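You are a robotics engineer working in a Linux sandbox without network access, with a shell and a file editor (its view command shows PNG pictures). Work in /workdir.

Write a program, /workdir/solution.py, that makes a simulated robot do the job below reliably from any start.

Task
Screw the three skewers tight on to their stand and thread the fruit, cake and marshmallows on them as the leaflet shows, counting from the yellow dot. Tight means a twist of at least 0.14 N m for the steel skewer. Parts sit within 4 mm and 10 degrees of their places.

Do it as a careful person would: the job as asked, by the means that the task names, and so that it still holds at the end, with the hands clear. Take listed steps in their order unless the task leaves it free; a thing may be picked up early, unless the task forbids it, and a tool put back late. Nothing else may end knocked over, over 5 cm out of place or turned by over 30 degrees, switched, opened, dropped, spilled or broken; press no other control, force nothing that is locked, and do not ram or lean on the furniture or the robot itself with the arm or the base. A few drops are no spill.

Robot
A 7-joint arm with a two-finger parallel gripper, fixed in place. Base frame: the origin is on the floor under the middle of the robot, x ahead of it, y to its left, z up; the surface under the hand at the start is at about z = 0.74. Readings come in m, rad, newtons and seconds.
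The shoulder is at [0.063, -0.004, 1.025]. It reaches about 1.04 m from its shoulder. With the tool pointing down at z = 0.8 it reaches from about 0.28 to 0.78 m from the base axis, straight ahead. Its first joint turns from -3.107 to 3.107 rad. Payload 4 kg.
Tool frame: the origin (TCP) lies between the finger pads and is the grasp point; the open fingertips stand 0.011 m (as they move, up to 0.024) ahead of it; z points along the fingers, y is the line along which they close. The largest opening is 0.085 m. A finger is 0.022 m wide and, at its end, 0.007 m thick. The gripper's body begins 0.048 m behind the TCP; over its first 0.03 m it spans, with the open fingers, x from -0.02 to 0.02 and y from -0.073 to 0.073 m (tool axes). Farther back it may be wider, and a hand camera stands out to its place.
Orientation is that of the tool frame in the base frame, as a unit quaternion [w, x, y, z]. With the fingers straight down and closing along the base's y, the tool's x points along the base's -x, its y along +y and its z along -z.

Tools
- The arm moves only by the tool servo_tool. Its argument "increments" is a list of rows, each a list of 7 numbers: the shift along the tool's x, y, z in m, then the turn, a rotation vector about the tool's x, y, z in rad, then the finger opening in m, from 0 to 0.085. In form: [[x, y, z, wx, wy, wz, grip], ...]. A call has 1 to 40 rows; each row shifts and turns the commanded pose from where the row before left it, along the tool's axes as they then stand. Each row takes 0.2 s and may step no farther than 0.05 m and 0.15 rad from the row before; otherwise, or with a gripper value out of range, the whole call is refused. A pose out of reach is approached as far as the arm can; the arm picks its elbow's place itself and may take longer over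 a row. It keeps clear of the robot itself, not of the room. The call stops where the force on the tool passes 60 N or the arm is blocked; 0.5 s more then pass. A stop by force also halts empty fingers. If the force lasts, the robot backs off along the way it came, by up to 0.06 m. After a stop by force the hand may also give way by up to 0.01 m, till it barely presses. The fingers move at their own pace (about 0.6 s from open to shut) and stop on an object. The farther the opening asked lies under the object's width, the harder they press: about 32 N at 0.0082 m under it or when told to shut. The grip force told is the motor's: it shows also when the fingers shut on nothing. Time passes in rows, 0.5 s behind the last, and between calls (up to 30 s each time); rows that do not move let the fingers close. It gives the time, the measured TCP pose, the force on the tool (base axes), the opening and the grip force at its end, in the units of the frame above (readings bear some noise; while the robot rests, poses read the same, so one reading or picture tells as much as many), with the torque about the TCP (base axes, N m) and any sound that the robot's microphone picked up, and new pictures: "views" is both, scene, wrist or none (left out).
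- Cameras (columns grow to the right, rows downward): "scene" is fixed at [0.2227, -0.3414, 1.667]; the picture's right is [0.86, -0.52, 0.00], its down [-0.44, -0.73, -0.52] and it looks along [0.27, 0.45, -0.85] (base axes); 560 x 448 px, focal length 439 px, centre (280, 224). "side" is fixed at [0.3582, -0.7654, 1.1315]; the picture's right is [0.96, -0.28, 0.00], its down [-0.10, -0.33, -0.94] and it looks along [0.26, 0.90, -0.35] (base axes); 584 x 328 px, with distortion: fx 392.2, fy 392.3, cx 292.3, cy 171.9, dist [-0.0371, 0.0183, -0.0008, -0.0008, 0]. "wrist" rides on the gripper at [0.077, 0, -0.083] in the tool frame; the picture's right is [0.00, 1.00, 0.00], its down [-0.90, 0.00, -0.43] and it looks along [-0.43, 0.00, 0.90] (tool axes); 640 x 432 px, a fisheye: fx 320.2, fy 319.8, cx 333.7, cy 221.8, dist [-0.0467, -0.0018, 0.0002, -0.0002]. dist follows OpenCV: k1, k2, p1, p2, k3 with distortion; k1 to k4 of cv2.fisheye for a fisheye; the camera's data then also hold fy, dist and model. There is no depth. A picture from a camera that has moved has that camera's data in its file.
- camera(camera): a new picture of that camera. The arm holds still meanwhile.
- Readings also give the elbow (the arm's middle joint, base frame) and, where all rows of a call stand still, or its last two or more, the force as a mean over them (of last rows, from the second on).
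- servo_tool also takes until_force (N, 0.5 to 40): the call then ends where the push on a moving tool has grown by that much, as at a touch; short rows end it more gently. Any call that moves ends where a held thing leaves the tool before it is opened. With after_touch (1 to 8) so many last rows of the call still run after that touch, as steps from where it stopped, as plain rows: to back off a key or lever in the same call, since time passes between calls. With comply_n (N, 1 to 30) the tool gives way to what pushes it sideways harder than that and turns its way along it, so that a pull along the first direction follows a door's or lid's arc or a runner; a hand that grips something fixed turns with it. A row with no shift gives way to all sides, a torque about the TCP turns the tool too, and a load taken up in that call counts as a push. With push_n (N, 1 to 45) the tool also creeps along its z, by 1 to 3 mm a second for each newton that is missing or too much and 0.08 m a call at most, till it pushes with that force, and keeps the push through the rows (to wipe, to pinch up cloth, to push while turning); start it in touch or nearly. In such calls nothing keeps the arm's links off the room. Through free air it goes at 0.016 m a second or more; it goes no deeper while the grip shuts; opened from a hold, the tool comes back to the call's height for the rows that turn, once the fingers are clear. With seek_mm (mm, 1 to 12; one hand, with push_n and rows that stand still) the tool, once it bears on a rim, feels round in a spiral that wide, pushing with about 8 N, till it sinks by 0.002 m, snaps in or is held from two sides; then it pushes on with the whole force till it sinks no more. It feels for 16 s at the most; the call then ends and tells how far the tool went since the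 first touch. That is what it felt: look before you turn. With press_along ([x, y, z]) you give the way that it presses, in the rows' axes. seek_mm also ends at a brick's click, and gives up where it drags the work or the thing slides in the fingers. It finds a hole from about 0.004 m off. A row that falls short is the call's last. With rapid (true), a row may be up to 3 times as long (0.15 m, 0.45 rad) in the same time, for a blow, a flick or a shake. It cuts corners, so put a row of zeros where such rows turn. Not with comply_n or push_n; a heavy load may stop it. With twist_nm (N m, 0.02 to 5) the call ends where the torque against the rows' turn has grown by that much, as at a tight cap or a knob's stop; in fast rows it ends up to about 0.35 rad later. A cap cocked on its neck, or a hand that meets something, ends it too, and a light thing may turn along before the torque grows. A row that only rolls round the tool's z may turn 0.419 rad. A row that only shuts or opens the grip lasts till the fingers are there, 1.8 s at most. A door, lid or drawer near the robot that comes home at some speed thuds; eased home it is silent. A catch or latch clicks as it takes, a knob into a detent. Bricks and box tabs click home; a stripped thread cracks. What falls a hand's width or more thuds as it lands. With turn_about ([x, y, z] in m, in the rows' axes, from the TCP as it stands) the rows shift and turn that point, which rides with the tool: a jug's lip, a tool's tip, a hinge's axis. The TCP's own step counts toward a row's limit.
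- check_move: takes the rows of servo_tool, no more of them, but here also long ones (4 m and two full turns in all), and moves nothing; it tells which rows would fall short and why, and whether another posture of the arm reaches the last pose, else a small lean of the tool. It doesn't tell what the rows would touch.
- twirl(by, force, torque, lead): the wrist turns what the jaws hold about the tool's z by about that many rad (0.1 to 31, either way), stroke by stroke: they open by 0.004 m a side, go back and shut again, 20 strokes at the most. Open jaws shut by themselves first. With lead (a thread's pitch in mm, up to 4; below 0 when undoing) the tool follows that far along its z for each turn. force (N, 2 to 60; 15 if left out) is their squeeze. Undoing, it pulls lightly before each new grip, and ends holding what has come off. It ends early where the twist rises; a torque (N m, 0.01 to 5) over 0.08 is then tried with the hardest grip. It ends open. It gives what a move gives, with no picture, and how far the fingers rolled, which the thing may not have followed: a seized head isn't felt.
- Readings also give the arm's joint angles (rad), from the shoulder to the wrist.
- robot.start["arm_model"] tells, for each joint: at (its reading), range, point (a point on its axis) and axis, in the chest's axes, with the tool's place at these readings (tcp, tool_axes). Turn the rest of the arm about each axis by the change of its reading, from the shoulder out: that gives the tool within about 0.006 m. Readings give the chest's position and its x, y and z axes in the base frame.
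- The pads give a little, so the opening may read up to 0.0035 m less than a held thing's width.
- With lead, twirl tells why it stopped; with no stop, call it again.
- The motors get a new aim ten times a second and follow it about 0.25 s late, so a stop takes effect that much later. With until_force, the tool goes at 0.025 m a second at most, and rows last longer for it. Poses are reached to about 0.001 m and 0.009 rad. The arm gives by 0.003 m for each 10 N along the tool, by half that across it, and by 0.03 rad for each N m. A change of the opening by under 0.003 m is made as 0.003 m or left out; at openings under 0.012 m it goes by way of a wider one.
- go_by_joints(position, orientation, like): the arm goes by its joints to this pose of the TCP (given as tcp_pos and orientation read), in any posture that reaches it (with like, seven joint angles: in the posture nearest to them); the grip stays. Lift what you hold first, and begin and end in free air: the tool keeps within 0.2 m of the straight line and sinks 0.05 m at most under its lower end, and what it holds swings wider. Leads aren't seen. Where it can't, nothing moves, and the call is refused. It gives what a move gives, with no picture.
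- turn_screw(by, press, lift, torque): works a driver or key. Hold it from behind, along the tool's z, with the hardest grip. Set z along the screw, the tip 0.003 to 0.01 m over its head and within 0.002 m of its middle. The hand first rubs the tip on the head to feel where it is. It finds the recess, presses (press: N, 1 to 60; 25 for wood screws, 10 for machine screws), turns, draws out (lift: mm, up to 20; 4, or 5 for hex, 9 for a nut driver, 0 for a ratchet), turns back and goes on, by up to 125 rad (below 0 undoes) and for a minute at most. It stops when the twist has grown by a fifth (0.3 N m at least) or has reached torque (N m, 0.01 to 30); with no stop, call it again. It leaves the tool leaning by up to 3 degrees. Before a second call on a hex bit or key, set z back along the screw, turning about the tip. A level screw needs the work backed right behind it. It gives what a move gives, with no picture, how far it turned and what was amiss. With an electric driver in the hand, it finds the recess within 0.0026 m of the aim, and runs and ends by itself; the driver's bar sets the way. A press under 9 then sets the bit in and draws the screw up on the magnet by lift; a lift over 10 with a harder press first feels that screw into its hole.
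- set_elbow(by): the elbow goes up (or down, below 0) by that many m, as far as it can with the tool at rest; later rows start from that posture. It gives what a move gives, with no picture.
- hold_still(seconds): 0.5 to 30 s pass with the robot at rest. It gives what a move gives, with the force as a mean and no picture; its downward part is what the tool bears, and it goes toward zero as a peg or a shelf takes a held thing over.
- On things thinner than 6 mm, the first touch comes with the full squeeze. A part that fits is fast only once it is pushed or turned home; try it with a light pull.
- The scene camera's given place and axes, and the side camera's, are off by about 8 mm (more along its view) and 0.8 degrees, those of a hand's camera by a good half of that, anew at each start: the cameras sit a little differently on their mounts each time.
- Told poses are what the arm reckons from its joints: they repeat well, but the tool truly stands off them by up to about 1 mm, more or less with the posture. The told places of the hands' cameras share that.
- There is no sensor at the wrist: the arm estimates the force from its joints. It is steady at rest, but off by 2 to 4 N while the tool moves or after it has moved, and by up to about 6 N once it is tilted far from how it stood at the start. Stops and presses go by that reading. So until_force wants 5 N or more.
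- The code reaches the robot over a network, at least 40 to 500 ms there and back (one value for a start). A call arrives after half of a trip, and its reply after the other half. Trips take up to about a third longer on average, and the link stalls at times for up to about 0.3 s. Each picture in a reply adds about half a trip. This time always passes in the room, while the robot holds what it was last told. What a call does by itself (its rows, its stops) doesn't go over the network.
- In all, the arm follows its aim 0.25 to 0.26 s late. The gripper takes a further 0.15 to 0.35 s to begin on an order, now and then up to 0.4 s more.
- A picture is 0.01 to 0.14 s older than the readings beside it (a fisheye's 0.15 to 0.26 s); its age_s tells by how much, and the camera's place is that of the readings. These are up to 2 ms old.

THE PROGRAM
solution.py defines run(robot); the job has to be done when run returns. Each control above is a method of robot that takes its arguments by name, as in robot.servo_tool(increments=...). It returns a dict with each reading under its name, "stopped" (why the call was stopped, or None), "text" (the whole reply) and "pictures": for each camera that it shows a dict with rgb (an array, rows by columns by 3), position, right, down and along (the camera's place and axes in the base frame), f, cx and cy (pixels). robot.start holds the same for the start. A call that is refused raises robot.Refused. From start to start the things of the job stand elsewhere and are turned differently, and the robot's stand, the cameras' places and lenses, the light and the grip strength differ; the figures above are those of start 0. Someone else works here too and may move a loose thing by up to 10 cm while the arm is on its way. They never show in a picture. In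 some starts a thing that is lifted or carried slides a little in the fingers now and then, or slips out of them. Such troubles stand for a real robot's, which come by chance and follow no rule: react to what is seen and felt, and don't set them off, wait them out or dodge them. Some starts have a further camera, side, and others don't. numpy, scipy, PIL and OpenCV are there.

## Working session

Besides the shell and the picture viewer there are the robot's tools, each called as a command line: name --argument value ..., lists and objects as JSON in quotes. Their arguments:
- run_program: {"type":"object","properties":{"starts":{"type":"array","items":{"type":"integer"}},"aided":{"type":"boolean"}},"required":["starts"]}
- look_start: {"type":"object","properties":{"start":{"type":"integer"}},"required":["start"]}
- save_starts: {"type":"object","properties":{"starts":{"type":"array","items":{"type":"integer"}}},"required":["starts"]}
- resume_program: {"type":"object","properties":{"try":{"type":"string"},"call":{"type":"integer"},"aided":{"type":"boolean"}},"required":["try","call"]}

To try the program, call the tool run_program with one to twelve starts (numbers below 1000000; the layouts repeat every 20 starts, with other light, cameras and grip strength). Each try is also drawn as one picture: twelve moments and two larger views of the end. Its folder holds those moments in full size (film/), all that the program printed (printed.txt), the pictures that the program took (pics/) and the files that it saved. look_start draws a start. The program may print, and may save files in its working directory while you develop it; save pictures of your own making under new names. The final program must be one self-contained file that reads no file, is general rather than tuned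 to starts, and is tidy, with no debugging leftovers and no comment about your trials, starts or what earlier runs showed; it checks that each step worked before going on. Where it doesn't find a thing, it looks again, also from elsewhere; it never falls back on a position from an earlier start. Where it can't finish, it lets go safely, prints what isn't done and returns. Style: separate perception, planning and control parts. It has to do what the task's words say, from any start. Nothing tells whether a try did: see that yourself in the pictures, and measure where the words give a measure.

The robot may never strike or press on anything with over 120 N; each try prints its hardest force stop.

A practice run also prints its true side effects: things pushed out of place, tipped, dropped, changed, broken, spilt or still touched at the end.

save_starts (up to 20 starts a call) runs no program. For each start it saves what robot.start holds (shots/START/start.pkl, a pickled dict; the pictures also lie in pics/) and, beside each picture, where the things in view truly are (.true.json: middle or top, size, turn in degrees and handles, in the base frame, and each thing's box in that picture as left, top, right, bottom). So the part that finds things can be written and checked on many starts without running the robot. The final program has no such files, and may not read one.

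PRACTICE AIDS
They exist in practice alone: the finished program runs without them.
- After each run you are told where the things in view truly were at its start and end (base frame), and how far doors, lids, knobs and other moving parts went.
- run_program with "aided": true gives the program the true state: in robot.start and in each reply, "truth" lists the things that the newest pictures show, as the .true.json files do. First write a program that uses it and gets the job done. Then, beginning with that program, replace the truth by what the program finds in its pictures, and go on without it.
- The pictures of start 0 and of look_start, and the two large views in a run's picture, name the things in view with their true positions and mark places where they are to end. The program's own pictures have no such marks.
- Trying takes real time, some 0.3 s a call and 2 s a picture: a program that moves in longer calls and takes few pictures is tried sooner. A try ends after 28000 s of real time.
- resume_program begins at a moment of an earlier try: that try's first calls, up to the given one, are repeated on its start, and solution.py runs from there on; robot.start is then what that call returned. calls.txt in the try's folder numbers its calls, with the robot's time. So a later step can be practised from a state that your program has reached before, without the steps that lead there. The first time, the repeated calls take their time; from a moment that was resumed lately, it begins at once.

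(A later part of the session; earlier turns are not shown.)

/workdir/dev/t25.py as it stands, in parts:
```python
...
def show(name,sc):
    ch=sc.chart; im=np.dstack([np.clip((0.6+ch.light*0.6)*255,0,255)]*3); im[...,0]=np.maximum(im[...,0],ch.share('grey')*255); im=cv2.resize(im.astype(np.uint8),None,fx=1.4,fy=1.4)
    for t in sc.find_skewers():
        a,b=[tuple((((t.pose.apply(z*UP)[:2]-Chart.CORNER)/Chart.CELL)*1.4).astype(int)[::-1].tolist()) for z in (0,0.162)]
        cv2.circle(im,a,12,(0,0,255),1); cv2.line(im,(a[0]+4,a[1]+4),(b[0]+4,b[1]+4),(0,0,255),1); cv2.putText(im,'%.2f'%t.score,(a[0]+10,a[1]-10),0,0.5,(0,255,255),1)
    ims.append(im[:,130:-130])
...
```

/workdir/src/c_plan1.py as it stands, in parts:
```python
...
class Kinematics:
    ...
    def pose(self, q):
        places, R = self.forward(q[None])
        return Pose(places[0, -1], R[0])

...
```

```bash
cd /workdir; sed -n 1,215p runs/019_start0/dev.txt | cut -c1-210 | grep -v "  pic "
```

```text
    0.0 STEP find the stand and the parts
   90.4     calibrate [-1.7, 0.1, -0.9] [-0.1, -0.2, -0.1] 0.65 stand [0.5851, 0.1497, 0.74] -0.1
   90.4     scene {} 2 boards 2.9s
   90.4 STEP set skewer 1 on its stud
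   90.4     plan grasp az36 lean21 roll0 cost 0.6 op20 at [0.517, -0.287, 0.772] 0.2s
  101.1     refine skewer True [0.48, -0.314, 0.755] tilt 91 [] 0.0s
  101.1     plan grasp az36 lean21 roll0 cost 0.5 op20 at [0.517, -0.287, 0.772] 0.2s
  115.1     plan delivery az-15 lean70 roll0 cost 0.3 op19 at [0.568, 0.234, 0.806] 0.0s
  130.2     stand d [0.8, -0.1] 0.0 0.64
  130.2     plan delivery az-15 lean70 roll0 cost 0.3 op19 at [0.569, 0.234, 0.806] 0.0s
  142.6   call 68 servo_tool feel_for_stud<set_skewer [0.5713, 0.241, 0.8136] [0.8, -1.1, 2.2] stopped in row 7: the force on the tool changed by as much as was asked; the commanded pose now lies on the ro
  144.0   call 69 servo_tool feel_for_stud<set_skewer [0.5711, 0.2407, 0.8136] [0.8, -0.6, 2.8] stopped in row 2: the force on the tool changed by as much as was asked; the commanded pose now lies on the ro
  144.0     feel left 15.8 [0.5711, 0.2407, 0.8136]
  147.6   call 72 servo_tool feel_for_stud<set_skewer [0.5693, 0.2345, 0.8137] [1.4, -1.5, 1.2] stopped in row 3: the force on the tool changed by as much as was asked; the commanded pose now lies on the ro
  149.0   call 73 servo_tool feel_for_stud<set_skewer [0.569, 0.2347, 0.8136] [1.0, -1.2, 2.0] stopped in row 2: the force on the tool changed by as much as was asked; the commanded pose now lies on the ro
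  149.0     feel left 15.8 [0.569, 0.2347, 0.8136]
  152.8   call 76 servo_tool feel_for_stud<set_skewer [0.5669, 0.2349, 0.8127] [0.3, -0.8, 0.1] stopped in row 3: the force on the tool changed by as much as was asked; the commanded pose now lies on the ro
  154.3   call 77 servo_tool feel_for_stud<set_skewer [0.5671, 0.2354, 0.8126] [-0.1, -0.6, 0.9] stopped in row 2: the force on the tool changed by as much as was asked; the commanded pose now lies on the ro
  154.3     feel left 14.8 [0.5671, 0.2354, 0.8126]
  158.0   call 80 servo_tool feel_for_stud<set_skewer [0.572, 0.2332, 0.8135] [-0.1, -1.0, 1.6] stopped in row 3: the force on the tool changed by as much as was asked; the commanded pose now lies on the ro
  159.4   call 81 servo_tool feel_for_stud<set_skewer [0.5717, 0.2333, 0.8135] [-0.2, -0.9, 1.6] stopped in row 3: the force on the tool changed by as much as was asked; the commanded pose now lies on the ro
  159.4     feel left 15.7 [0.5717, 0.2333, 0.8135]
  163.2   call 84 servo_tool feel_for_stud<set_skewer [0.5672, 0.2316, 0.8133] [0.6, -1.1, 0.2] stopped in row 3: the force on the tool changed by as much as was asked; the commanded pose now lies on the ro
  164.6   call 85 servo_tool feel_for_stud<set_skewer [0.5672, 0.2315, 0.8133] [0.8, -1.1, 0.5] stopped in row 3: the force on the tool changed by as much as was asked; the commanded pose now lies on the ro
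  164.6     feel left 15.5 [0.5672, 0.2315, 0.8133]
  168.3   call 88 servo_tool feel_for_stud<set_skewer [0.5684, 0.2376, 0.8134] [1.4, -1.1, 0.9] stopped in row 3: the force on the tool changed by as much as was asked; the commanded pose now lies on the ro
  169.7   call 89 servo_tool feel_for_stud<set_skewer [0.5681, 0.2376, 0.8134] [1.6, -1.2, 1.0] stopped in row 2: the force on the tool changed by as much as was asked; the commanded pose now lies on the ro
  169.7     feel left 15.6 [0.5681, 0.2376, 0.8134]
  173.3   call 92 servo_tool feel_for_stud<set_skewer [0.5697, 0.2313, 0.8132] [0.5, 0.1, 1.9] stopped in row 3: the force on the tool changed by as much as was asked; the commanded pose now lies on the ro
  174.8   call 93 servo_tool feel_for_stud<set_skewer [0.5696, 0.2313, 0.8132] [0.8, -0.5, 2.2] stopped in row 2: the force on the tool changed by as much as was asked; the commanded pose now lies on the ro
  174.8     feel left 15.4 [0.5696, 0.2313, 0.8132]
  178.4   call 96 servo_tool feel_for_stud<set_skewer [0.5714, 0.236, 0.813] [-0.2, -0.8, 1.8] stopped in row 3: the force on the tool changed by as much as was asked; the commanded pose now lies on the ro
  179.7   call 97 servo_tool feel_for_stud<set_skewer [0.5711, 0.236, 0.813] [-0.1, -0.4, 2.1] stopped in row 2: the force on the tool changed by as much as was asked; the commanded pose now lies on the ro
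  179.7     feel left 15.2 [0.5711, 0.236, 0.813]
  183.5   call 100 servo_tool feel_for_stud<set_skewer [0.5642, 0.2331, 0.8132] [0.9, -0.2, 0.6] stopped in row 3: the force on the tool changed by as much as was asked; the commanded pose now lies on the ro
  184.9   call 101 servo_tool feel_for_stud<set_skewer [0.5639, 0.2331, 0.8132] [0.7, -0.3, 1.0] stopped in row 2: the force on the tool changed by as much as was asked; the commanded pose now lies on the ro
  184.9     feel left 15.4 [0.5639, 0.2331, 0.8132]
  188.6   call 104 servo_tool feel_for_stud<set_skewer [0.5662, 0.2383, 0.8132] [0.4, -0.9, 0.4] stopped in row 3: the force on the tool changed by as much as was asked; the commanded pose now lies on the ro
  190.0   call 105 servo_tool feel_for_stud<set_skewer [0.5657, 0.2382, 0.8132] [0.9, -0.1, 0.9] stopped in row 3: the force on the tool changed by as much as was asked; the commanded pose now lies on the ro
  190.0     feel left 15.4 [0.5657, 0.2382, 0.8132]
  193.8   call 108 servo_tool feel_for_stud<set_skewer [0.5731, 0.2308, 0.8132] [0.5, -0.7, 1.3] stopped in row 3: the force on the tool changed by as much as was asked; the commanded pose now lies on the ro
  195.1   call 109 servo_tool feel_for_stud<set_skewer [0.5729, 0.231, 0.8131] [-0.1, -0.7, 1.2] stopped in row 2: the force on the tool changed by as much as was asked; the commanded pose now lies on the ro
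  195.1     feel left 15.3 [0.5729, 0.231, 0.8131]
  198.8   call 112 servo_tool feel_for_stud<set_skewer [0.5747, 0.2353, 0.8131] [0.7, -0.7, 1.1] stopped in row 3: the force on the tool changed by as much as was asked; the commanded pose now lies on the ro
  200.1   call 113 servo_tool feel_for_stud<set_skewer [0.5745, 0.2349, 0.8131] [0.5, -1.4, 0.8] stopped in row 2: the force on the tool changed by as much as was asked; the commanded pose now lies on the ro
  200.1     feel left 15.3 [0.5745, 0.2349, 0.8131]
  203.8   call 116 servo_tool feel_for_stud<set_skewer [0.564, 0.2362, 0.813] [0.9, -0.7, 1.3] stopped in row 3: the force on the tool changed by as much as was asked; the commanded pose now lies on the ro
  205.2   call 117 servo_tool feel_for_stud<set_skewer [0.5635, 0.2361, 0.8128] [0.8, -0.4, 2.3] stopped in row 2: the force on the tool changed by as much as was asked; the commanded pose now lies on the ro
  205.2     feel left 15.0 [0.5635, 0.2361, 0.8128]
  209.0   call 120 servo_tool feel_for_stud<set_skewer [0.5754, 0.2326, 0.8131] [0.5, -0.6, 2.4] stopped in row 3: the force on the tool changed by as much as was asked; the commanded pose now lies on the ro
  210.3   call 121 servo_tool feel_for_stud<set_skewer [0.5755, 0.2325, 0.8131] [0.4, -0.7, 2.1] stopped in row 2: the force on the tool changed by as much as was asked; the commanded pose now lies on the ro
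  210.3     feel left 15.3 [0.5755, 0.2325, 0.8131]
  214.1   call 124 servo_tool feel_for_stud<set_skewer [0.5671, 0.2293, 0.8128] [0.6, -0.8, 2.2] stopped in row 3: the force on the tool changed by as much as was asked; the commanded pose now lies on the ro
  215.4   call 125 servo_tool feel_for_stud<set_skewer [0.567, 0.2296, 0.813] [0.4, -0.3, 2.4] stopped in row 2: the force on the tool changed by as much as was asked; the commanded pose now lies on the ro
  215.4     feel left 15.2 [0.567, 0.2296, 0.813]
  219.1   call 128 servo_tool feel_for_stud<set_skewer [0.5706, 0.2397, 0.8129] [0.3, -0.8, 1.8] stopped in row 3: the force on the tool changed by as much as was asked; the commanded pose now lies on the ro
  220.5   call 129 servo_tool feel_for_stud<set_skewer [0.5705, 0.2396, 0.8129] [0.6, -0.8, 2.1] stopped in row 2: the force on the tool changed by as much as was asked; the commanded pose now lies on the ro
  220.5     feel left 15.1 [0.5705, 0.2396, 0.8129]
  224.2   call 132 servo_tool feel_for_stud<set_skewer [0.5653, 0.2298, 0.8129] [1.1, -1.4, 1.7] stopped in row 3: the force on the tool changed by as much as was asked; the commanded pose now lies on the ro
  225.6   call 133 servo_tool feel_for_stud<set_skewer [0.5651, 0.2298, 0.8129] [1.1, -1.3, 1.4] stopped in row 2: the force on the tool changed by as much as was asked; the commanded pose now lies on the ro
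  225.6     feel left 15.1 [0.5651, 0.2298, 0.8129]
  229.3   call 136 servo_tool feel_for_stud<set_skewer [0.5678, 0.2401, 0.813] [0.0, -1.5, 1.4] stopped in row 3: the force on the tool changed by as much as was asked; the commanded pose now lies on the ro
  230.7   call 137 servo_tool feel_for_stud<set_skewer [0.5674, 0.24, 0.8129] [0.3, -1.1, 1.6] stopped in row 3: the force on the tool changed by as much as was asked; the commanded pose now lies on the ro
  230.7     feel left 15.1 [0.5674, 0.24, 0.8129]
  234.4   call 140 servo_tool feel_for_stud<set_skewer [0.5711, 0.2281, 0.8127] [1.6, -1.4, 1.9] stopped in row 3: the force on the tool changed by as much as was asked; the commanded pose now lies on the ro
  235.7   call 141 servo_tool feel_for_stud<set_skewer [0.5707, 0.228, 0.8127] [0.8, -1.0, 1.9] stopped in row 2: the force on the tool changed by as much as was asked; the commanded pose now lies on the ro
  235.7     feel left 14.9 [0.5707, 0.228, 0.8127]
  239.4   call 144 servo_tool feel_for_stud<set_skewer [0.5738, 0.2384, 0.8127] [-0.2, -0.5, 1.8] stopped in row 3: the force on the tool changed by as much as was asked; the commanded pose now lies on the ro
  240.7   call 145 servo_tool feel_for_stud<set_skewer [0.5737, 0.2384, 0.8127] [-0.1, -0.6, 1.8] stopped in row 2: the force on the tool changed by as much as was asked; the commanded pose now lies on the ro
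  240.7     feel left 14.9 [0.5737, 0.2384, 0.8127]
  244.3   call 148 servo_tool feel_for_stud<set_skewer [0.5612, 0.234, 0.8129] [0.5, -0.6, 0.7] stopped in row 3: the force on the tool changed by as much as was asked; the commanded pose now lies on the ro
  245.7   call 149 servo_tool feel_for_stud<set_skewer [0.5608, 0.234, 0.8129] [0.3, -0.1, 0.8] stopped in row 3: the force on the tool changed by as much as was asked; the commanded pose now lies on the ro
  245.7     feel left 15.1 [0.5608, 0.234, 0.8129]
  249.4   call 152 servo_tool feel_for_stud<set_skewer [0.563, 0.2388, 0.8128] [0.2, 0.0, 1.1] stopped in row 3: the force on the tool changed by as much as was asked; the commanded pose now lies on the ro
  250.8   call 153 servo_tool feel_for_stud<set_skewer [0.5624, 0.2388, 0.8127] [0.3, -0.1, 1.4] stopped in row 2: the force on the tool changed by as much as was asked; the commanded pose now lies on the ro
  250.8     feel left 14.9 [0.5624, 0.2388, 0.8127]
  254.7   call 156 servo_tool feel_for_stud<set_skewer [0.5759, 0.2297, 0.8127] [0.6, -0.4, 1.7] stopped in row 3: the force on the tool changed by as much as was asked; the commanded pose now lies on the ro
  256.0   call 157 servo_tool feel_for_stud<set_skewer [0.5757, 0.2295, 0.8127] [0.1, -0.5, 1.4] stopped in row 2: the force on the tool changed by as much as was asked; the commanded pose now lies on the ro
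  256.0     feel left 14.9 [0.5757, 0.2295, 0.8127]
  260.0   call 160 servo_tool feel_for_stud<set_skewer [0.5767, 0.2346, 0.8126] [0.7, -0.6, 2.1] stopped in row 3: the force on the tool changed by as much as was asked; the commanded pose now lies on the ro
  261.5   call 161 servo_tool feel_for_stud<set_skewer [0.5766, 0.2348, 0.8126] [1.0, -1.1, 2.0] stopped in row 2: the force on the tool changed by as much as was asked; the commanded pose now lies on the ro
  261.5     feel left 14.8 [0.5766, 0.2348, 0.8126]
  265.2   call 164 servo_tool feel_for_stud<set_skewer [0.56, 0.2371, 0.813] [1.7, -1.4, 1.1] stopped in row 3: the force on the tool changed by as much as was asked; the commanded pose now lies on the ro
  266.6   call 165 servo_tool feel_for_stud<set_skewer [0.5597, 0.2371, 0.8128] [1.5, -1.6, 2.0] stopped in row 2: the force on the tool changed by as much as was asked; the commanded pose now lies on the ro
  266.6     feel left 15.0 [0.5597, 0.2371, 0.8128]
  270.3   call 168 servo_tool feel_for_stud<set_skewer [0.5779, 0.2318, 0.8125] [-0.3, 0.2, 1.5] stopped in row 3: the force on the tool changed by as much as was asked; the commanded pose now lies on the ro
  271.7   call 169 servo_tool feel_for_stud<set_skewer [0.5779, 0.2316, 0.8124] [0.1, 0.2, 1.5] stopped in row 2: the force on the tool changed by as much as was asked; the commanded pose now lies on the ro
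  271.7     feel left 14.6 [0.5779, 0.2316, 0.8124]
  272.8 PRINT set skewer 1 on its stud: the knob does not sink over the stud
  323.2     stand d [-0.7, 0.1] 0.1 0.74
  323.2     stand d [-0.0, 0.0] 0.0 0.74
  323.2     scene {'skew': (2, 3)} 2 boards 2.2s
  323.2     plan delivery az-15 lean70 roll0 cost 0.3 op19 at [0.568, 0.234, 0.806] 0.0s
  339.5     stand d [0.7, -0.2] -0.0 0.64
  339.5     plan delivery az-15 lean70 roll0 cost 0.3 op19 at [0.569, 0.234, 0.806] 0.0s
  347.2   call 209 servo_tool feel_for_stud<set_skewer [0.5712, 0.2408, 0.8135] [1.0, -0.8, 1.8] stopped in row 7: the force on the tool changed by as much as was asked; the commanded pose now lies on the ro
  348.5   call 210 servo_tool feel_for_stud<set_skewer [0.5709, 0.2408, 0.8135] [0.4, -1.0, 2.1] stopped in row 2: the force on the tool changed by as much as was asked; the commanded pose now lies on the ro
  348.5     feel left 15.7 [0.5709, 0.2408, 0.8135]
  352.4   call 213 servo_tool feel_for_stud<set_skewer [0.5697, 0.2333, 0.8133] [0.6, -0.4, 1.8] stopped in row 3: the force on the tool changed by as much as was asked; the commanded pose now lies on the ro
  353.7   call 214 servo_tool feel_for_stud<set_skewer [0.57, 0.2329, 0.8135] [0.9, -1.1, 1.8] stopped in row 2: the force on the tool changed by as much as was asked; the commanded pose now lies on the ro
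  353.7     feel left 15.8 [0.57, 0.2329, 0.8135]
  357.6   call 217 servo_tool feel_for_stud<set_skewer [0.5659, 0.2354, 0.8064] [0.9, 0.2, 2.6] stopped in row 4: the force on the tool changed by as much as was asked; the commanded pose now lies on the ro
  358.9   call 218 servo_tool feel_for_stud<set_skewer [0.566, 0.2356, 0.8064] [0.9, 0.2, 3.1] stopped in row 2: the force on the tool changed by as much as was asked; the commanded pose now lies on the ro
  358.9     feel left 8.6 [0.566, 0.2356, 0.8064]
  379.5     stand d [-0.5, 0.5] -0.0 0.59
  385.3     feel left 1.3 [0.5854, 0.2298, 0.8937]
  393.7 STEP screw skewer 1 down
  397.3     stand d [-0.1, -0.1] -0.0 0.6
  402.8     feel left 1.0 [0.5852, 0.2298, 0.894]
  470.6   call 249 twirl screw_down [0.5853, 0.2303, 0.8928] [-0.1, 1.0, 0.7] fingers rolled: 15.708 | strokes: 6
  501.5   call 250 twirl screw_down [0.5852, 0.2296, 0.8915] [0.8, -0.2, 1.1] fingers rolled: 5.288 | strokes: 3
  504.7 STEP tighten skewer 1
  506.2     plan at_knob az16 lean55 roll0 cost 0.4 op45 at [0.573, 0.226, 0.782] 0.0s
  517.6     stand d [-0.1, 0.5] 0.1 0.57
  517.6     plan at_knob az16 lean55 roll0 cost 0.4 op45 at [0.573, 0.227, 0.782] 0.0s
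  532.0   call 264 servo_tool tighten [0.5738, 0.2235, 0.7818] [1.8, -0.4, 2.1] stopped in row 12: the torque grew by the amount asked; the commanded pose is now the measured one
  533.4     twist 19.7 True [0.01, 0.44, 0.29] 31.4 0.29
  543.5   call 272 servo_tool tighten [0.5764, 0.2211, 0.7814] [3.0, -0.4, 2.2] stopped in row 3: the torque grew by the amount asked; the commanded pose is now the measured one
  544.8     twist 3.1 True [-0.06, 0.39, 0.28] 31.6 0.28
  550.3   call 277 servo_tool tighten [0.5773, 0.2215, 0.7816] [2.2, 0.4, 2.5] stopped in row 3: the torque grew by the amount asked; the commanded pose is now the measured one
  551.6     twist 1.0 True [-0.28, 0.3, 0.23] 32.1 0.23
  556.0 STEP set skewer 2 on its stud
  556.0     plan grasp az51 lean17 roll7 cost 1.2 op20 at [0.743, 0.039, 0.77] 0.2s
  575.0     refine skewer True [0.726, -0.001, 0.756] tilt 95 [('err', [-0.1, -0.6, -0.5], 'yaw', -8.0, 'tilt', 95)] 0.0s
  575.0     plan grasp az51 lean17 roll7 cost 1.0 op20 at [0.743, 0.039, 0.77] 0.1s
  588.5     plan delivery az-22 lean80 roll0 cost 0.3 op19 at [0.569, 0.157, 0.802] 0.0s
  607.3     stand d [1.0, -0.9] -0.0 0.63
  607.3     plan delivery az-22 lean80 roll0 cost 0.3 op19 at [0.57, 0.156, 0.802] 0.0s
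  616.4   call 308 servo_tool feel_for_stud<set_skewer [0.5723, 0.1627, 0.8094] [-0.3, -2.0, 2.9] stopped in row 7: the force on the tool changed by as much as was asked; the commanded pose now lies on the ro
  617.7   call 309 servo_tool feel_for_stud<set_skewer [0.572, 0.1627, 0.8093] [-0.3, -2.2, 2.9] stopped in row 2: the force on the tool changed by as much as was asked; the commanded pose now lies on the ro
  617.7     feel left 14.9 [0.572, 0.1627, 0.8093]
  621.5   call 312 servo_tool feel_for_stud<set_skewer [0.5689, 0.1568, 0.8072] [-0.6, -1.2, -0.3] stopped in row 3: the force on the tool changed by as much as was asked; the commanded pose now lies on the ro
  622.8   call 313 servo_tool feel_for_stud<set_skewer [0.5692, 0.1567, 0.8079] [0.0, -0.7, -0.1] stopped in row 2: the force on the tool changed by as much as was asked; the commanded pose now lies on the ro
  622.8     feel left 13.5 [0.5692, 0.1567, 0.8079]
  626.7   call 316 servo_tool feel_for_stud<set_skewer [0.5683, 0.1572, 0.8024] [2.0, -2.0, 2.5] stopped in row 4: the force on the tool changed by as much as was asked; the commanded pose now lies on the ro
  628.2   call 317 servo_tool feel_for_stud<set_skewer [0.5682, 0.1572, 0.8023] [0.2, -1.6, 3.0] stopped in row 2: the force on the tool changed by as much as was asked; the commanded pose now lies on the ro
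  628.2     feel left 8.0 [0.5682, 0.1572, 0.8023]
  649.8     stand d [-1.0, 0.4] 0.1 0.56
  662.2 STEP screw skewer 2 down
  665.7     stand d [0.0, -0.2] 0.1 0.59
  735.3   call 342 twirl screw_down [0.5853, 0.1501, 0.8927] [0.0, 0.2, 1.5] fingers rolled: 15.882 | strokes: 6
  765.8   call 343 twirl screw_down [0.5848, 0.1505, 0.8923] [1.6, 0.2, -0.7] fingers rolled: 5.114 | strokes: 3
  769.2 STEP tighten skewer 2
  770.9     plan at_knob az36 lean55 roll0 cost 0.8 op45 at [0.575, 0.142, 0.782] 0.0s
  783.9     stand d [-0.8, 0.6] -0.1 0.7
  783.9     plan at_knob az36 lean55 roll0 cost 0.8 op45 at [0.574, 0.143, 0.782] 0.0s
  790.6     feel left 1.1 [0.5804, 0.1379, 0.7829]
  798.7   call 360 servo_tool tighten [0.5788, 0.1392, 0.7812] [3.4, 1.0, 2.8] stopped in row 7: the torque grew by the amount asked; the commanded pose is now the measured one
  800.2     twist 9.4 True [-0.11, 0.33, 0.33] 31.9 0.33
  806.4   call 365 servo_tool tighten [0.5797, 0.1386, 0.7818] [2.5, 1.0, 2.4] stopped in row 3: the torque grew by the amount asked; the commanded pose is now the measured one
  807.8     twist 3.3 True [-0.19, 0.15, 0.02] 31.5 0.02
  812.1 STEP set skewer 3 on its stud
  812.1     plan grasp az1 lean15 roll0 cost 5.4 op20 at [0.739, -0.196, 0.771] 0.1s
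  825.7     refine skewer True [0.705, -0.197, 0.756] tilt 95 [] 0.0s
  825.7     plan grasp az1 lean15 roll0 cost 5.2 op20 at [0.739, -0.196, 0.771] 0.1s
  839.8     plan delivery NONE 0.1s
  839.8     plan put_down az-45 lean15 roll-0 cost 1.5 op17 at [0.445, -0.331, 0.773] 0.3s
  848.1     feel left 1.3 [0.4458, -0.3312, 0.7728]
  851.4     plan grasp az-45 lean25 roll0 cost 0.5 op20 at [0.454, -0.34, 0.77] 0.1s
  858.9     refine skewer True [0.419, -0.312, 0.756] tilt 95 [] 0.0s
  858.9     plan grasp az-44 lean25 roll0 cost 0.4 op20 at [0.453, -0.344, 0.769] 0.1s
  867.9     feel left 1.4 [0.4521, -0.3434, 0.7678]
  873.7     plan delivery az-30 lean70 roll0 cost 0.3 op19 at [0.571, 0.078, 0.805] 0.0s
  884.9   REFUSED go_by_joints it found no way there; nothing moved from [0.21, 0.1, 0.08, 1.59, -0.84, 0.03, -0.28] [0.714, 0.094, 1.362] {'position': [0.442, -0.065, 1.252], 'orientation': [-0.039, 0.347, -0.
  889.2   REFUSED go_by_joints it found no way there; nothing moved from [0.58, 0.15, 0.18, 1.96, -1.17, -0.85, -0.34] [0.652, 0.028, 1.259] {'position': [0.442, -0.065, 1.252], 'orientation': [-0.039, 0.347, -
  899.1     stand d [1.6, -0.6] -0.1 0.78
  899.1     plan delivery az-30 lean70 roll0 cost 0.3 op19 at [0.572, 0.078, 0.805] 0.0s
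  907.0   call 413 servo_tool feel_for_stud<set_skewer [0.5763, 0.0844, 0.8133] [0.8, -0.2, 2.4] stopped in row 7: the force on the tool changed by as much as was asked; the commanded pose now lies on the ro
  908.4   call 414 servo_tool feel_for_stud<set_skewer [0.5761, 0.0842, 0.8132] [0.2, -0.7, 2.6] stopped in row 2: the force on the tool changed by as much as was asked; the commanded pose now lies on the ro
  908.4     feel left 16.6 [0.5761, 0.0842, 0.8132]
  912.3   call 417 servo_tool feel_for_stud<set_skewer [0.5711, 0.0782, 0.8062] [0.6, -1.4, 1.4] stopped in row 4: the force on the tool changed by as much as was asked; the commanded pose now lies on the ro
```

View /workdir/runs/019_start9/film.png

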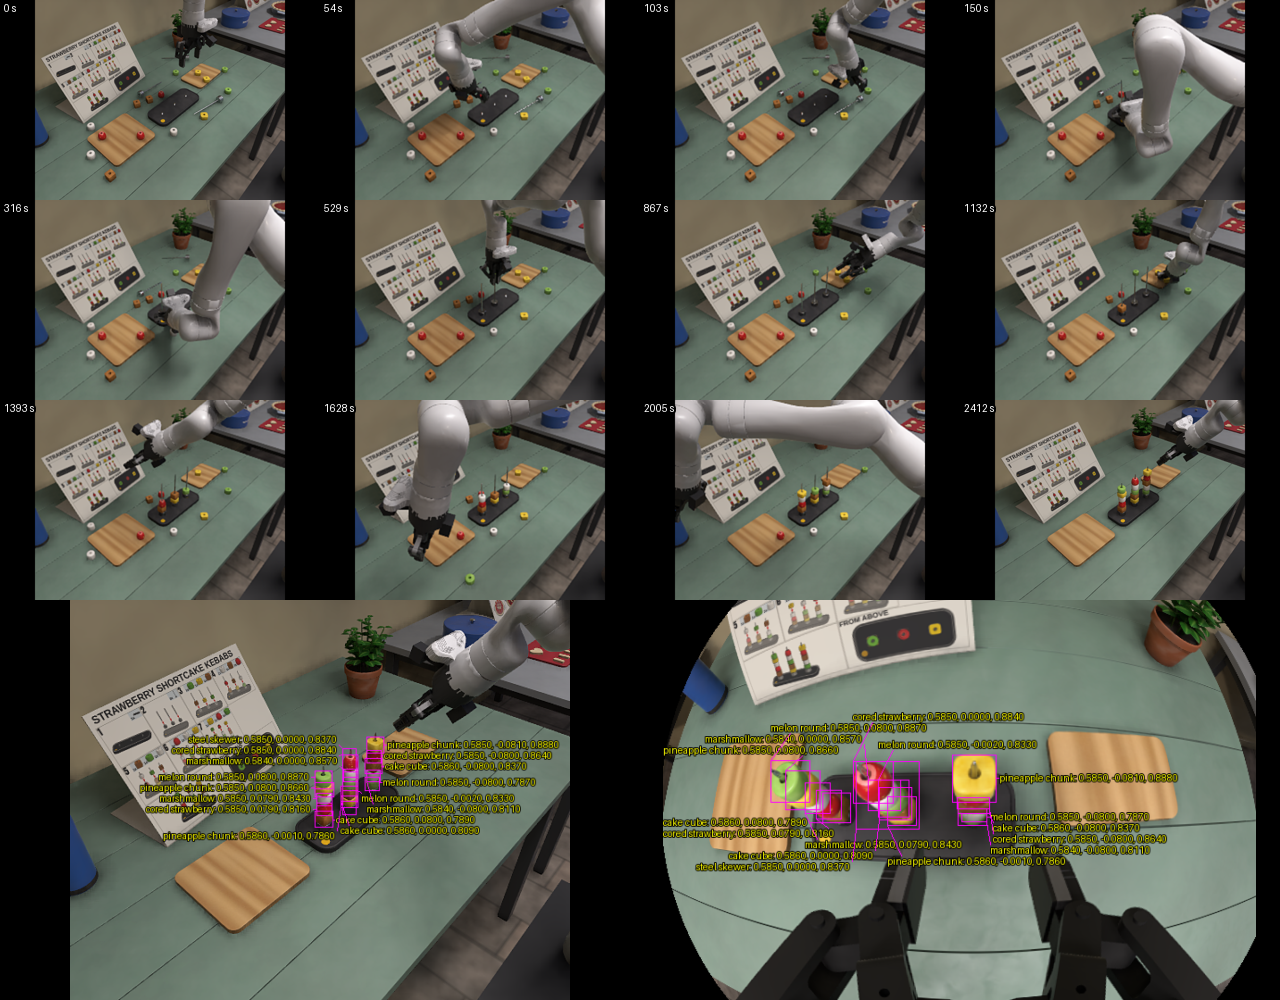

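```bash
cd /workdir && cat > dev/show.sh <<'EOF'
#!/bin/bash
# show.sh run t0 t1 : compact log
awk -v a=$2 -v b=$3 '$1>=a && $1<=b' runs/$1/dev.txt | grep -v "  pic \|feel_for_stud" | sed -e 's/stopped in row \([0-9]*\): the force on the tool changed.*/FORCE r\1/' -e 's/; the commanded pose.*//' -e "s/[(']//g" -e 's/, /,/g' -e 's/  */ /g' | cut -c1-${4:-170}
EOF
chmod +x dev/show.sh; dev/show.sh 019_start0 1090 1290
```

```text
 1098.4 call 469 servo_tool tighten [0.5775,0.0579,0.7815] [3.4,-0.5,1.4] stopped in row 7: the torque grew by the amount asked
 1099.8 twist 10.7 True [-0.07,0.41,0.09] 29.9 0.09
 1110.1 call 476 servo_tool tighten [0.5772,0.0572,0.7821] [4.1,-0.5,2.5] stopped in row 7: the torque grew by the amount asked
 1111.5 twist 10.4 True [0.01,0.49,0.05] 31.9 0.05
 1116.3 STEP thread the cake on skewer 1
 1116.3 plan grasp az85 lean50 roll0 cost 1.3 op43 at [0.527,0.418,0.778] 0.5s
 1127.4 refine cake True [0.527,0.428,0.765] tilt 0 [err,[-0.1,-0.4,0.0],yaw,-4.0,tilt,0)] 0.3s
 1127.4 plan grasp az82 lean50 roll0 cost 1.4 op43 at [0.526,0.418,0.779] 0.4s
 1136.7 hand cake d,[0.6,-0.2,0.1],[0.9,-1.2,-0.7],0.85,[err,[-0.3,-0.0,0.7],yaw,-4.0,tilt,0)],tilt 1) f 0.0 0.2s
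 1140.9 pinch 26.8 -> 26.8 0.0271 0.9
 1144.9 hand cake d,[0.2,-0.6,0.1],[0.1,-0.2,-0.2],0.91,[err,[-0.3,0.1,1.1],yaw,-4.0,tilt,0)],tilt 0) f 1.2 0.0s
 1144.9 plan delivery az-0 lean50 roll-0 cost 0.6 op41 at [0.574,0.229,0.804] 0.0s
 1158.0 hand cake d,[0.2,0.8,0.2],[0.2,0.0,-0.1],0.82,[err,[-0.2,-0.4,1.5],yaw,-86.0,tilt,1)],tilt 0) f 1.2 0.2s
 1158.0 stand d [0.9,-0.7] -0.0 0.9
 1158.0 plan delivery az-0 lean50 roll-0 cost 0.6 op41 at [0.575,0.23,0.804] 0.0s
 1165.3 hand cake d,[-0.1,0.3,-0.0],[0.1,0.0,-0.2],0.86,[err,[0.2,-0.7,0.6],yaw,-86.0,tilt,1)],tilt 0) f 1.6 0.0s
 1169.3 hand cake d,[0.1,-0.2,0.1],[0.1,0.1,-0.2],0.83,[err,[0.1,-0.2,0.7],yaw,-86.0,tilt,0)],tilt 0) f 2.0 0.2s
 1185.2 next cake 1.1,0.95,[-0.7,0.3,33.0],[-0.0,0.0,2.2],[err,[-0.4,-0.4,-0.0],yaw,-86.0,tilt,0)])
 1185.2 STEP thread the pineapple on skewer 2
 1185.2 plan grasp az-94 lean40 roll0 cost 1.8 op46 at [0.549,-0.015,0.767] 0.6s
 1201.4 refine pineapple True [0.549,0.001,0.755] tilt 90 [err,[-0.2,-1.4,0.1],yaw,180.0,tilt,90)] 0.3s
 1201.4 plan grasp az-98 lean40 roll0 cost 1.9 op46 at [0.548,-0.016,0.767] 0.3s
 1210.9 hand pineapple NONE f 0.2 0.2s
 1210.9 PRINT thread the pineapple on skewer 2: the pineapple is not between the fingers
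 1258.2 stand d [-0.1,0.6] -0.1 0.77
 1258.2 stand d [-0.0,0.0] -0.0 0.77
 1258.2 scene {} 2 boards 2.0s
 1258.2 plan grasp az-91 lean40 roll0 cost 1.7 op46 at [0.549,-0.015,0.767] 0.5s
 1268.7 refine pineapple True [0.549,0.001,0.755] tilt 90 [err,[-0.1,-0.8,0.4],yaw,180.0,tilt,90)] 0.3s
 1268.7 plan grasp az-87 lean40 roll0 cost 1.6 op46 at [0.55,-0.015,0.767] 0.3s
 1278.3 hand pineapple NONE f 0.0 0.2s
 1278.3 PRINT thread the pineapple on skewer 2: the pineapple is not between the fingers
```

```bash
cd /workdir && dev/show.sh 019_start5 1000 1400
```

```text
 1018.3 next melon 0.89,1.0,[0.4,0.6,31.1],[0.0,0.0,17.6],[err,[-1.1,0.3,0.1],yaw,111.0,tilt,0)])
 1018.3 STEP thread the strawberry on skewer 1
 1018.3 plan grasp az-0 lean50 roll-0 cost 1.4 op46 at [0.459,0.366,0.767] 2.7s
 1029.3 refine strawberry True [0.468,0.366,0.754] tilt 0 [err,[-0.8,0.0,0.2],yaw,140.0,tilt,0)] 0.0s
 1029.3 plan grasp az0 lean50 roll0 cost 1.3 op46 at [0.459,0.366,0.767] 1.9s
 1039.7 hand strawberry d,[0.1,0.5,0.0],[-0.0,-0.1,-0.0],0.96,[err,[-0.8,-0.5,0.8],yaw,140.0,tilt,0)],tilt 0) f 0.0 0.0s
 1042.7 pinch 29.5 -> 29.5 0.0296 16.8
 1044.1 call 430 servo_tool pick<fetch [0.458,0.3653,0.785] [1.0,-0.5,1.8] stopped in row 2: the held thing left the tool
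 1044.1 PRINT thread the strawberry on skewer 1: stopped in row 2: the held thing left the tool
 1048.4 hand strawberry NONE f 0.0 0.2s
 1089.3 stand d [0.4,0.2] -0.1 0.75
 1089.3 stand d [0.0,0.0] -0.0 0.75
 1096.7 next strawberry NONE
 1096.7 scene {} 2 boards 1.7s
 1096.7 plan grasp az-0 lean50 roll-0 cost 1.7 op46 at [0.459,0.367,0.766] 3.1s
 1114.7 refine strawberry True [0.468,0.366,0.754] tilt 0 [err,[-0.8,0.0,-0.1],yaw,140.0,tilt,0)] 0.1s
 1114.7 plan grasp az-0 lean50 roll-0 cost 1.3 op46 at [0.459,0.366,0.766] 1.9s
 1125.1 hand strawberry d,[-0.1,-0.2,0.0],[0.2,-0.1,0.2],0.72,[err,[-0.8,0.4,0.3],yaw,140.0,tilt,0)],tilt 0) f 0.2 0.2s
 1133.8 pinch 29.5 -> 28.3 0.0289 0.1
 1137.5 hand strawberry NONE f 0.2 0.2s
 1137.5 PRINT thread the strawberry on skewer 1: the strawberry is not in the hand
 1142.0 hand strawberry NONE f 0.1 0.2s
 1186.5 stand d [0.1,-0.0] 0.1 0.77
 1186.5 stand d [0.0,0.0] 0.0 0.77
 1193.0 next strawberry NONE
 1193.0 scene {} 2 boards 1.9s
 1193.0 plan grasp az-68 lean40 roll0 cost 2.5 op46 at [0.667,0.251,0.768] 3.3s
 1207.8 refine strawberry True [0.67,0.244,0.754] tilt 0 [err,[-0.8,-0.4,0.1],yaw,178.0,tilt,0)] 0.0s
 1207.8 plan grasp az-68 lean40 roll0 cost 2.3 op46 at [0.667,0.251,0.768] 1.7s
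 1218.9 hand strawberry d,[0.3,0.5,0.0],[-0.3,-0.2,-0.2],0.95,[err,[-1.1,-0.5,1.0],yaw,178.0,tilt,0)],tilt 0) f 0.1 0.0s
 1225.2 pinch 29.5 -> 28.9 0.0289 0.9
 1228.9 hand strawberry d,[0.3,1.0,0.3],[-0.3,-1.8,-0.2],0.85,[err,[-1.5,-0.6,0.2],yaw,178.0,tilt,0)],tilt 2) f 0.4 0.2s
 1228.9 plan delivery az-67 lean42 roll-0 cost 1.3 op43 at [0.581,0.188,0.831] 0.0s
 1233.0 hand strawberry d,[0.2,0.2,0.1],[-0.0,0.0,-0.0],0.85,[err,[-1.3,-0.1,0.7],yaw,178.0,tilt,2)],tilt 0) f 0.7 0.2s
 1233.0 stand d [0.2,-0.2] -0.0 0.77
 1233.0 plan delivery az-67 lean42 roll-0 cost 1.3 op43 at [0.582,0.188,0.831] 0.0s
 1236.6 hand strawberry d,[0.5,0.2,0.3],[0.3,2.1,0.2],0.76,[err,[-0.9,-1.3,1.3],yaw,178.0,tilt,2)],tilt 2) f 0.5 0.2s
 1240.2 hand strawberry NONE f 0.0 0.2s
 1240.2 PRINT thread the strawberry on skewer 1: the strawberry is not in the hand
 1243.6 hand strawberry NONE f 0.0 0.2s
 1285.8 stand d [-0.1,0.1] -0.1 0.78
 1285.8 stand d [-0.0,0.0] -0.0 0.78
 1293.5 next strawberry 0.7,1.0,[-0.3,0.2,60.0],[0.0,0.0,16.8],[err,[-1.1,1.0,-0.0],yaw,-146.0,tilt,0)])
 1293.5 scene {} 2 boards 2.0s
 1293.5 STEP thread the cake on skewer 2
 1293.5 plan grasp az87 lean40 roll-0 cost 2.4 op43 at [0.636,0.395,0.78] 0.6s
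 1304.0 refine cake True [0.638,0.404,0.767] tilt 12 [err,[0.8,0.2,2.4],yaw,83.0,tilt,0)] 0.3s
 1304.0 plan grasp az82 lean40 roll7 cost 3.6 op43 at [0.635,0.396,0.782] 0.5s
 1314.4 hand cake d,[0.1,-0.3,-0.1],[-0.0,0.2,-0.0],0.82,[err,[0.4,0.4,3.0],yaw,83.0,tilt,0)],tilt 12) f 0.1 0.2s
 1317.9 pinch 26.8 -> 26.8 0.0276 1.7
 1321.6 hand cake d,[0.0,0.9,0.2],[0.1,-0.2,0.1],0.63,[err,[1.1,0.9,3.7],yaw,83.0,tilt,1)],tilt 12) f 2.2 0.2s
 1321.6 plan delivery az-0 lean30 roll0 cost 1.9 op42 at [0.577,0.101,0.828] 0.0s
 1335.1 hand cake d,[-3.3,0.6,2.3],[0.2,-1.1,0.2],0.63,[err,[0.8,-2.1,0.4],yaw,1.0,tilt,11)],tilt 1) f 1.7 0.2s
 1335.1 stand d [-0.2,0.1] 0.0 0.75
 1335.1 plan delivery az-0 lean31 roll0 cost 2.0 op42 at [0.578,0.102,0.831] 0.0s
 1342.9 hand cake d,[-0.5,-0.1,-0.8],[0.2,-8.2,-0.2],0.76,[err,[-1.2,-2.0,0.1],yaw,0.0,tilt,10)],tilt 8) f 2.0 0.2s
 1345.1 call 598 servo_tool thread [0.5782,0.1013,0.9412] [1.9,-1.5,2.5] stopped in row 4: the held thing left the tool
 1345.1 PRINT thread the cake on skewer 2: stopped in row 4: the held thing left the tool
 1347.8 hand cake d,[0.0,-0.1,0.1],[-0.0,-0.1,0.0],0.7,[err,[-2.2,-1.9,1.4],yaw,-2.0,tilt,3)],tilt 8) f 1.2 0.2s
 1385.3 stand d [-0.0,-0.1] -0.1 0.79
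 1385.3 stand d [0.0,-0.0] -0.0 0.79
 1385.3 scene {cake: 1,2)} 2 boards 1.0s
 1385.3 plan delivery az-0 lean40 roll0 cost 1.6 op41 at [0.576,0.101,0.83] 0.0s
 1396.2 hand cake d,[-0.2,-0.1,-0.1],[-0.1,0.1,0.1],0.74,[err,[-2.1,-0.8,1.0],yaw,-2.0,tilt,8)],tilt 0) f 0.8 0.2s
 1396.2 stand d [0.4,0.0] 0.0 0.7
 1396.2 plan delivery az-0 lean39 roll0 cost 1.7 op41 at [0.577,0.101,0.83] 0.0s
```

```bash
cd /workdir && for s in 0 5 9; do echo "== $s"; grep -A4 " pinch " runs/019_start$s/dev.txt | grep "pinch\|hand \|left the" | awk '/pinch/{printf "\n%s %s->%s w=%s F=%s", $1,$3,$5,$6,$7; next} /left the/{printf " LEFT"; next} {printf " | %s %s f=%s", $3, ($4=="NONE"?"NONE":""), $(NF-1)}'; echo; done; grep -l "gripper_force" dev/e*.py
```

```text
== 0

1140.9 26.8->26.8 w=0.0271 F=0.9 | cake  f=1.2
1568.1 30.0->30.0 w=0.0307 F=1.4 | pineapple  f=1.8
1658.3 30.0->30.0 w=0.0305 F=1.4 | melon  f=1.7
1730.4 29.5->29.5 w=0.03 F=1.2 | strawberry  f=1.5
1788.1 26.8->26.8 w=0.0276 F=1.7 | cake  f=1.9
1849.8 27.5->27.5 w=0.0281 F=1.3 | marshmallow  f=1.1
1911.5 27.5->27.5 w=0.0281 F=1.1 | marshmallow  f=0.5
1965.4 30.0->30.0 w=0.0312 F=3.6 | melon  f=3.7
2036.1 26.8->26.8 w=0.0276 F=1.9 | cake  f=2.0
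2095.6 30.0->30.0 w=0.0307 F=1.8 | pineapple  f=1.1
2165.9 27.5->27.5 w=0.0283 F=1.0 | marshmallow  f=1.2
2273.0 27.5->26.3 w=0.0269 F=1.3 | marshmallow  f=0.9
2330.1 29.5->29.5 w=0.0305 F=1.9 | strawberry  f=1.8
2394.8 30.0->30.0 w=0.0319 F=4.1 | melon  f=4.0
2503.0 29.5->29.5 w=0.0295 F=0.9 | strawberry  f=0.7
3036.0 30.0->30.0 w=0.0305 F=0.8 | pineapple  f=1.6
== 5

844.9 26.8->26.8 w=0.0273 F=1.7 | cake  f=1.8
908.5 30.0->30.0 w=0.0307 F=1.1 | pineapple  f=1.2
977.9 30.0->30.0 w=0.0307 F=2.4 | melon  f=2.4
1042.7 29.5->29.5 w=0.0296 F=16.8 LEFT LEFT | strawberry NONE f=0.0
1133.8 29.5->28.3 w=0.0289 F=0.1 | strawberry NONE f=0.2
1225.2 29.5->28.9 w=0.0289 F=0.9 | strawberry  f=0.4
1317.9 26.8->26.8 w=0.0276 F=1.7 | cake  f=2.2
1449.6 27.5->26.9 w=0.0265 F=1.6 | marshmallow  f=2.8
1599.8 27.5->27.5 w=0.0283 F=1.0 | marshmallow  f=0.9
1661.0 30.0->30.0 w=0.0341 F=2.6 | melon  f=2.0
1720.4 26.8->26.8 w=0.0273 F=1.3 | cake  f=1.1
1781.0 30.0->30.0 w=0.0307 F=1.1 | pineapple  f=1.0
1840.9 27.5->27.5 w=0.0281 F=0.8 | marshmallow  f=1.7
1906.2 29.5->28.9 w=0.0291 F=0.8 | strawberry  f=0.8
2004.0 30.0->28.8 w=0.0291 F=1.3 | melon  f=1.5
2057.2 29.5->29.5 w=0.0299 F=1.4 | strawberry  f=1.3
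2110.2 30.0->30.0 w=0.0307 F=1.2 | pineapple  f=1.6
== 9

935.9 26.8->26.2 w=0.0253 F=2.8 | cake  f=2.5
1061.5 26.8->26.8 w=0.0275 F=1.8 | cake  f=1.6
1137.0 30.0->30.0 w=0.0307 F=1.2 | pineapple  f=0.9
1209.3 30.0->30.0 w=0.0307 F=4.3 | melon  f=4.1
1284.2 29.5->29.5 w=0.03 F=1.5 | strawberry  f=0.8
1346.7 26.8->26.8 w=0.0275 F=2.2 | cake  f=1.9
1415.8 27.5->27.5 w=0.0275 F=0.6 | marshmallow  f=0.8
1497.2 27.5->26.9 w=0.0272 F=1.5 | marshmallow  f=1.4
1564.9 30.0->30.0 w=0.0307 F=2.6 | melon  f=2.5
1613.2 30.0->30.0 w=0.0312 F=4.1 | melon  f=4.3 LEFT
1705.0 30.0->28.8 w=0.0293 F=1.7 | melon  f=2.2
1773.2 26.8->26.8 w=0.0275 F=1.4 | cake  f=1.6
1833.3 30.0->30.0 w=0.0307 F=1.2 | pineapple  f=1.3
2096.2 27.5->27.5 w=0.028 F=1.1 | marshmallow  f=1.2
2183.9 29.5->28.3 w=0.0285 F=1.6 | strawberry  f=1.7
2245.2 30.0->30.0 w=0.0307 F=0.7 | melon  f=0.6
2318.2 29.5->29.5 w=0.03 F=1.1 | strawberry  f=0.9
2373.8 30.0->30.0 w=0.0307 F=2.1 | pineapple  f=2.0
dev/e10.py
dev/e2.py
dev/e7.py
dev/e8.py
dev/e9.py
```

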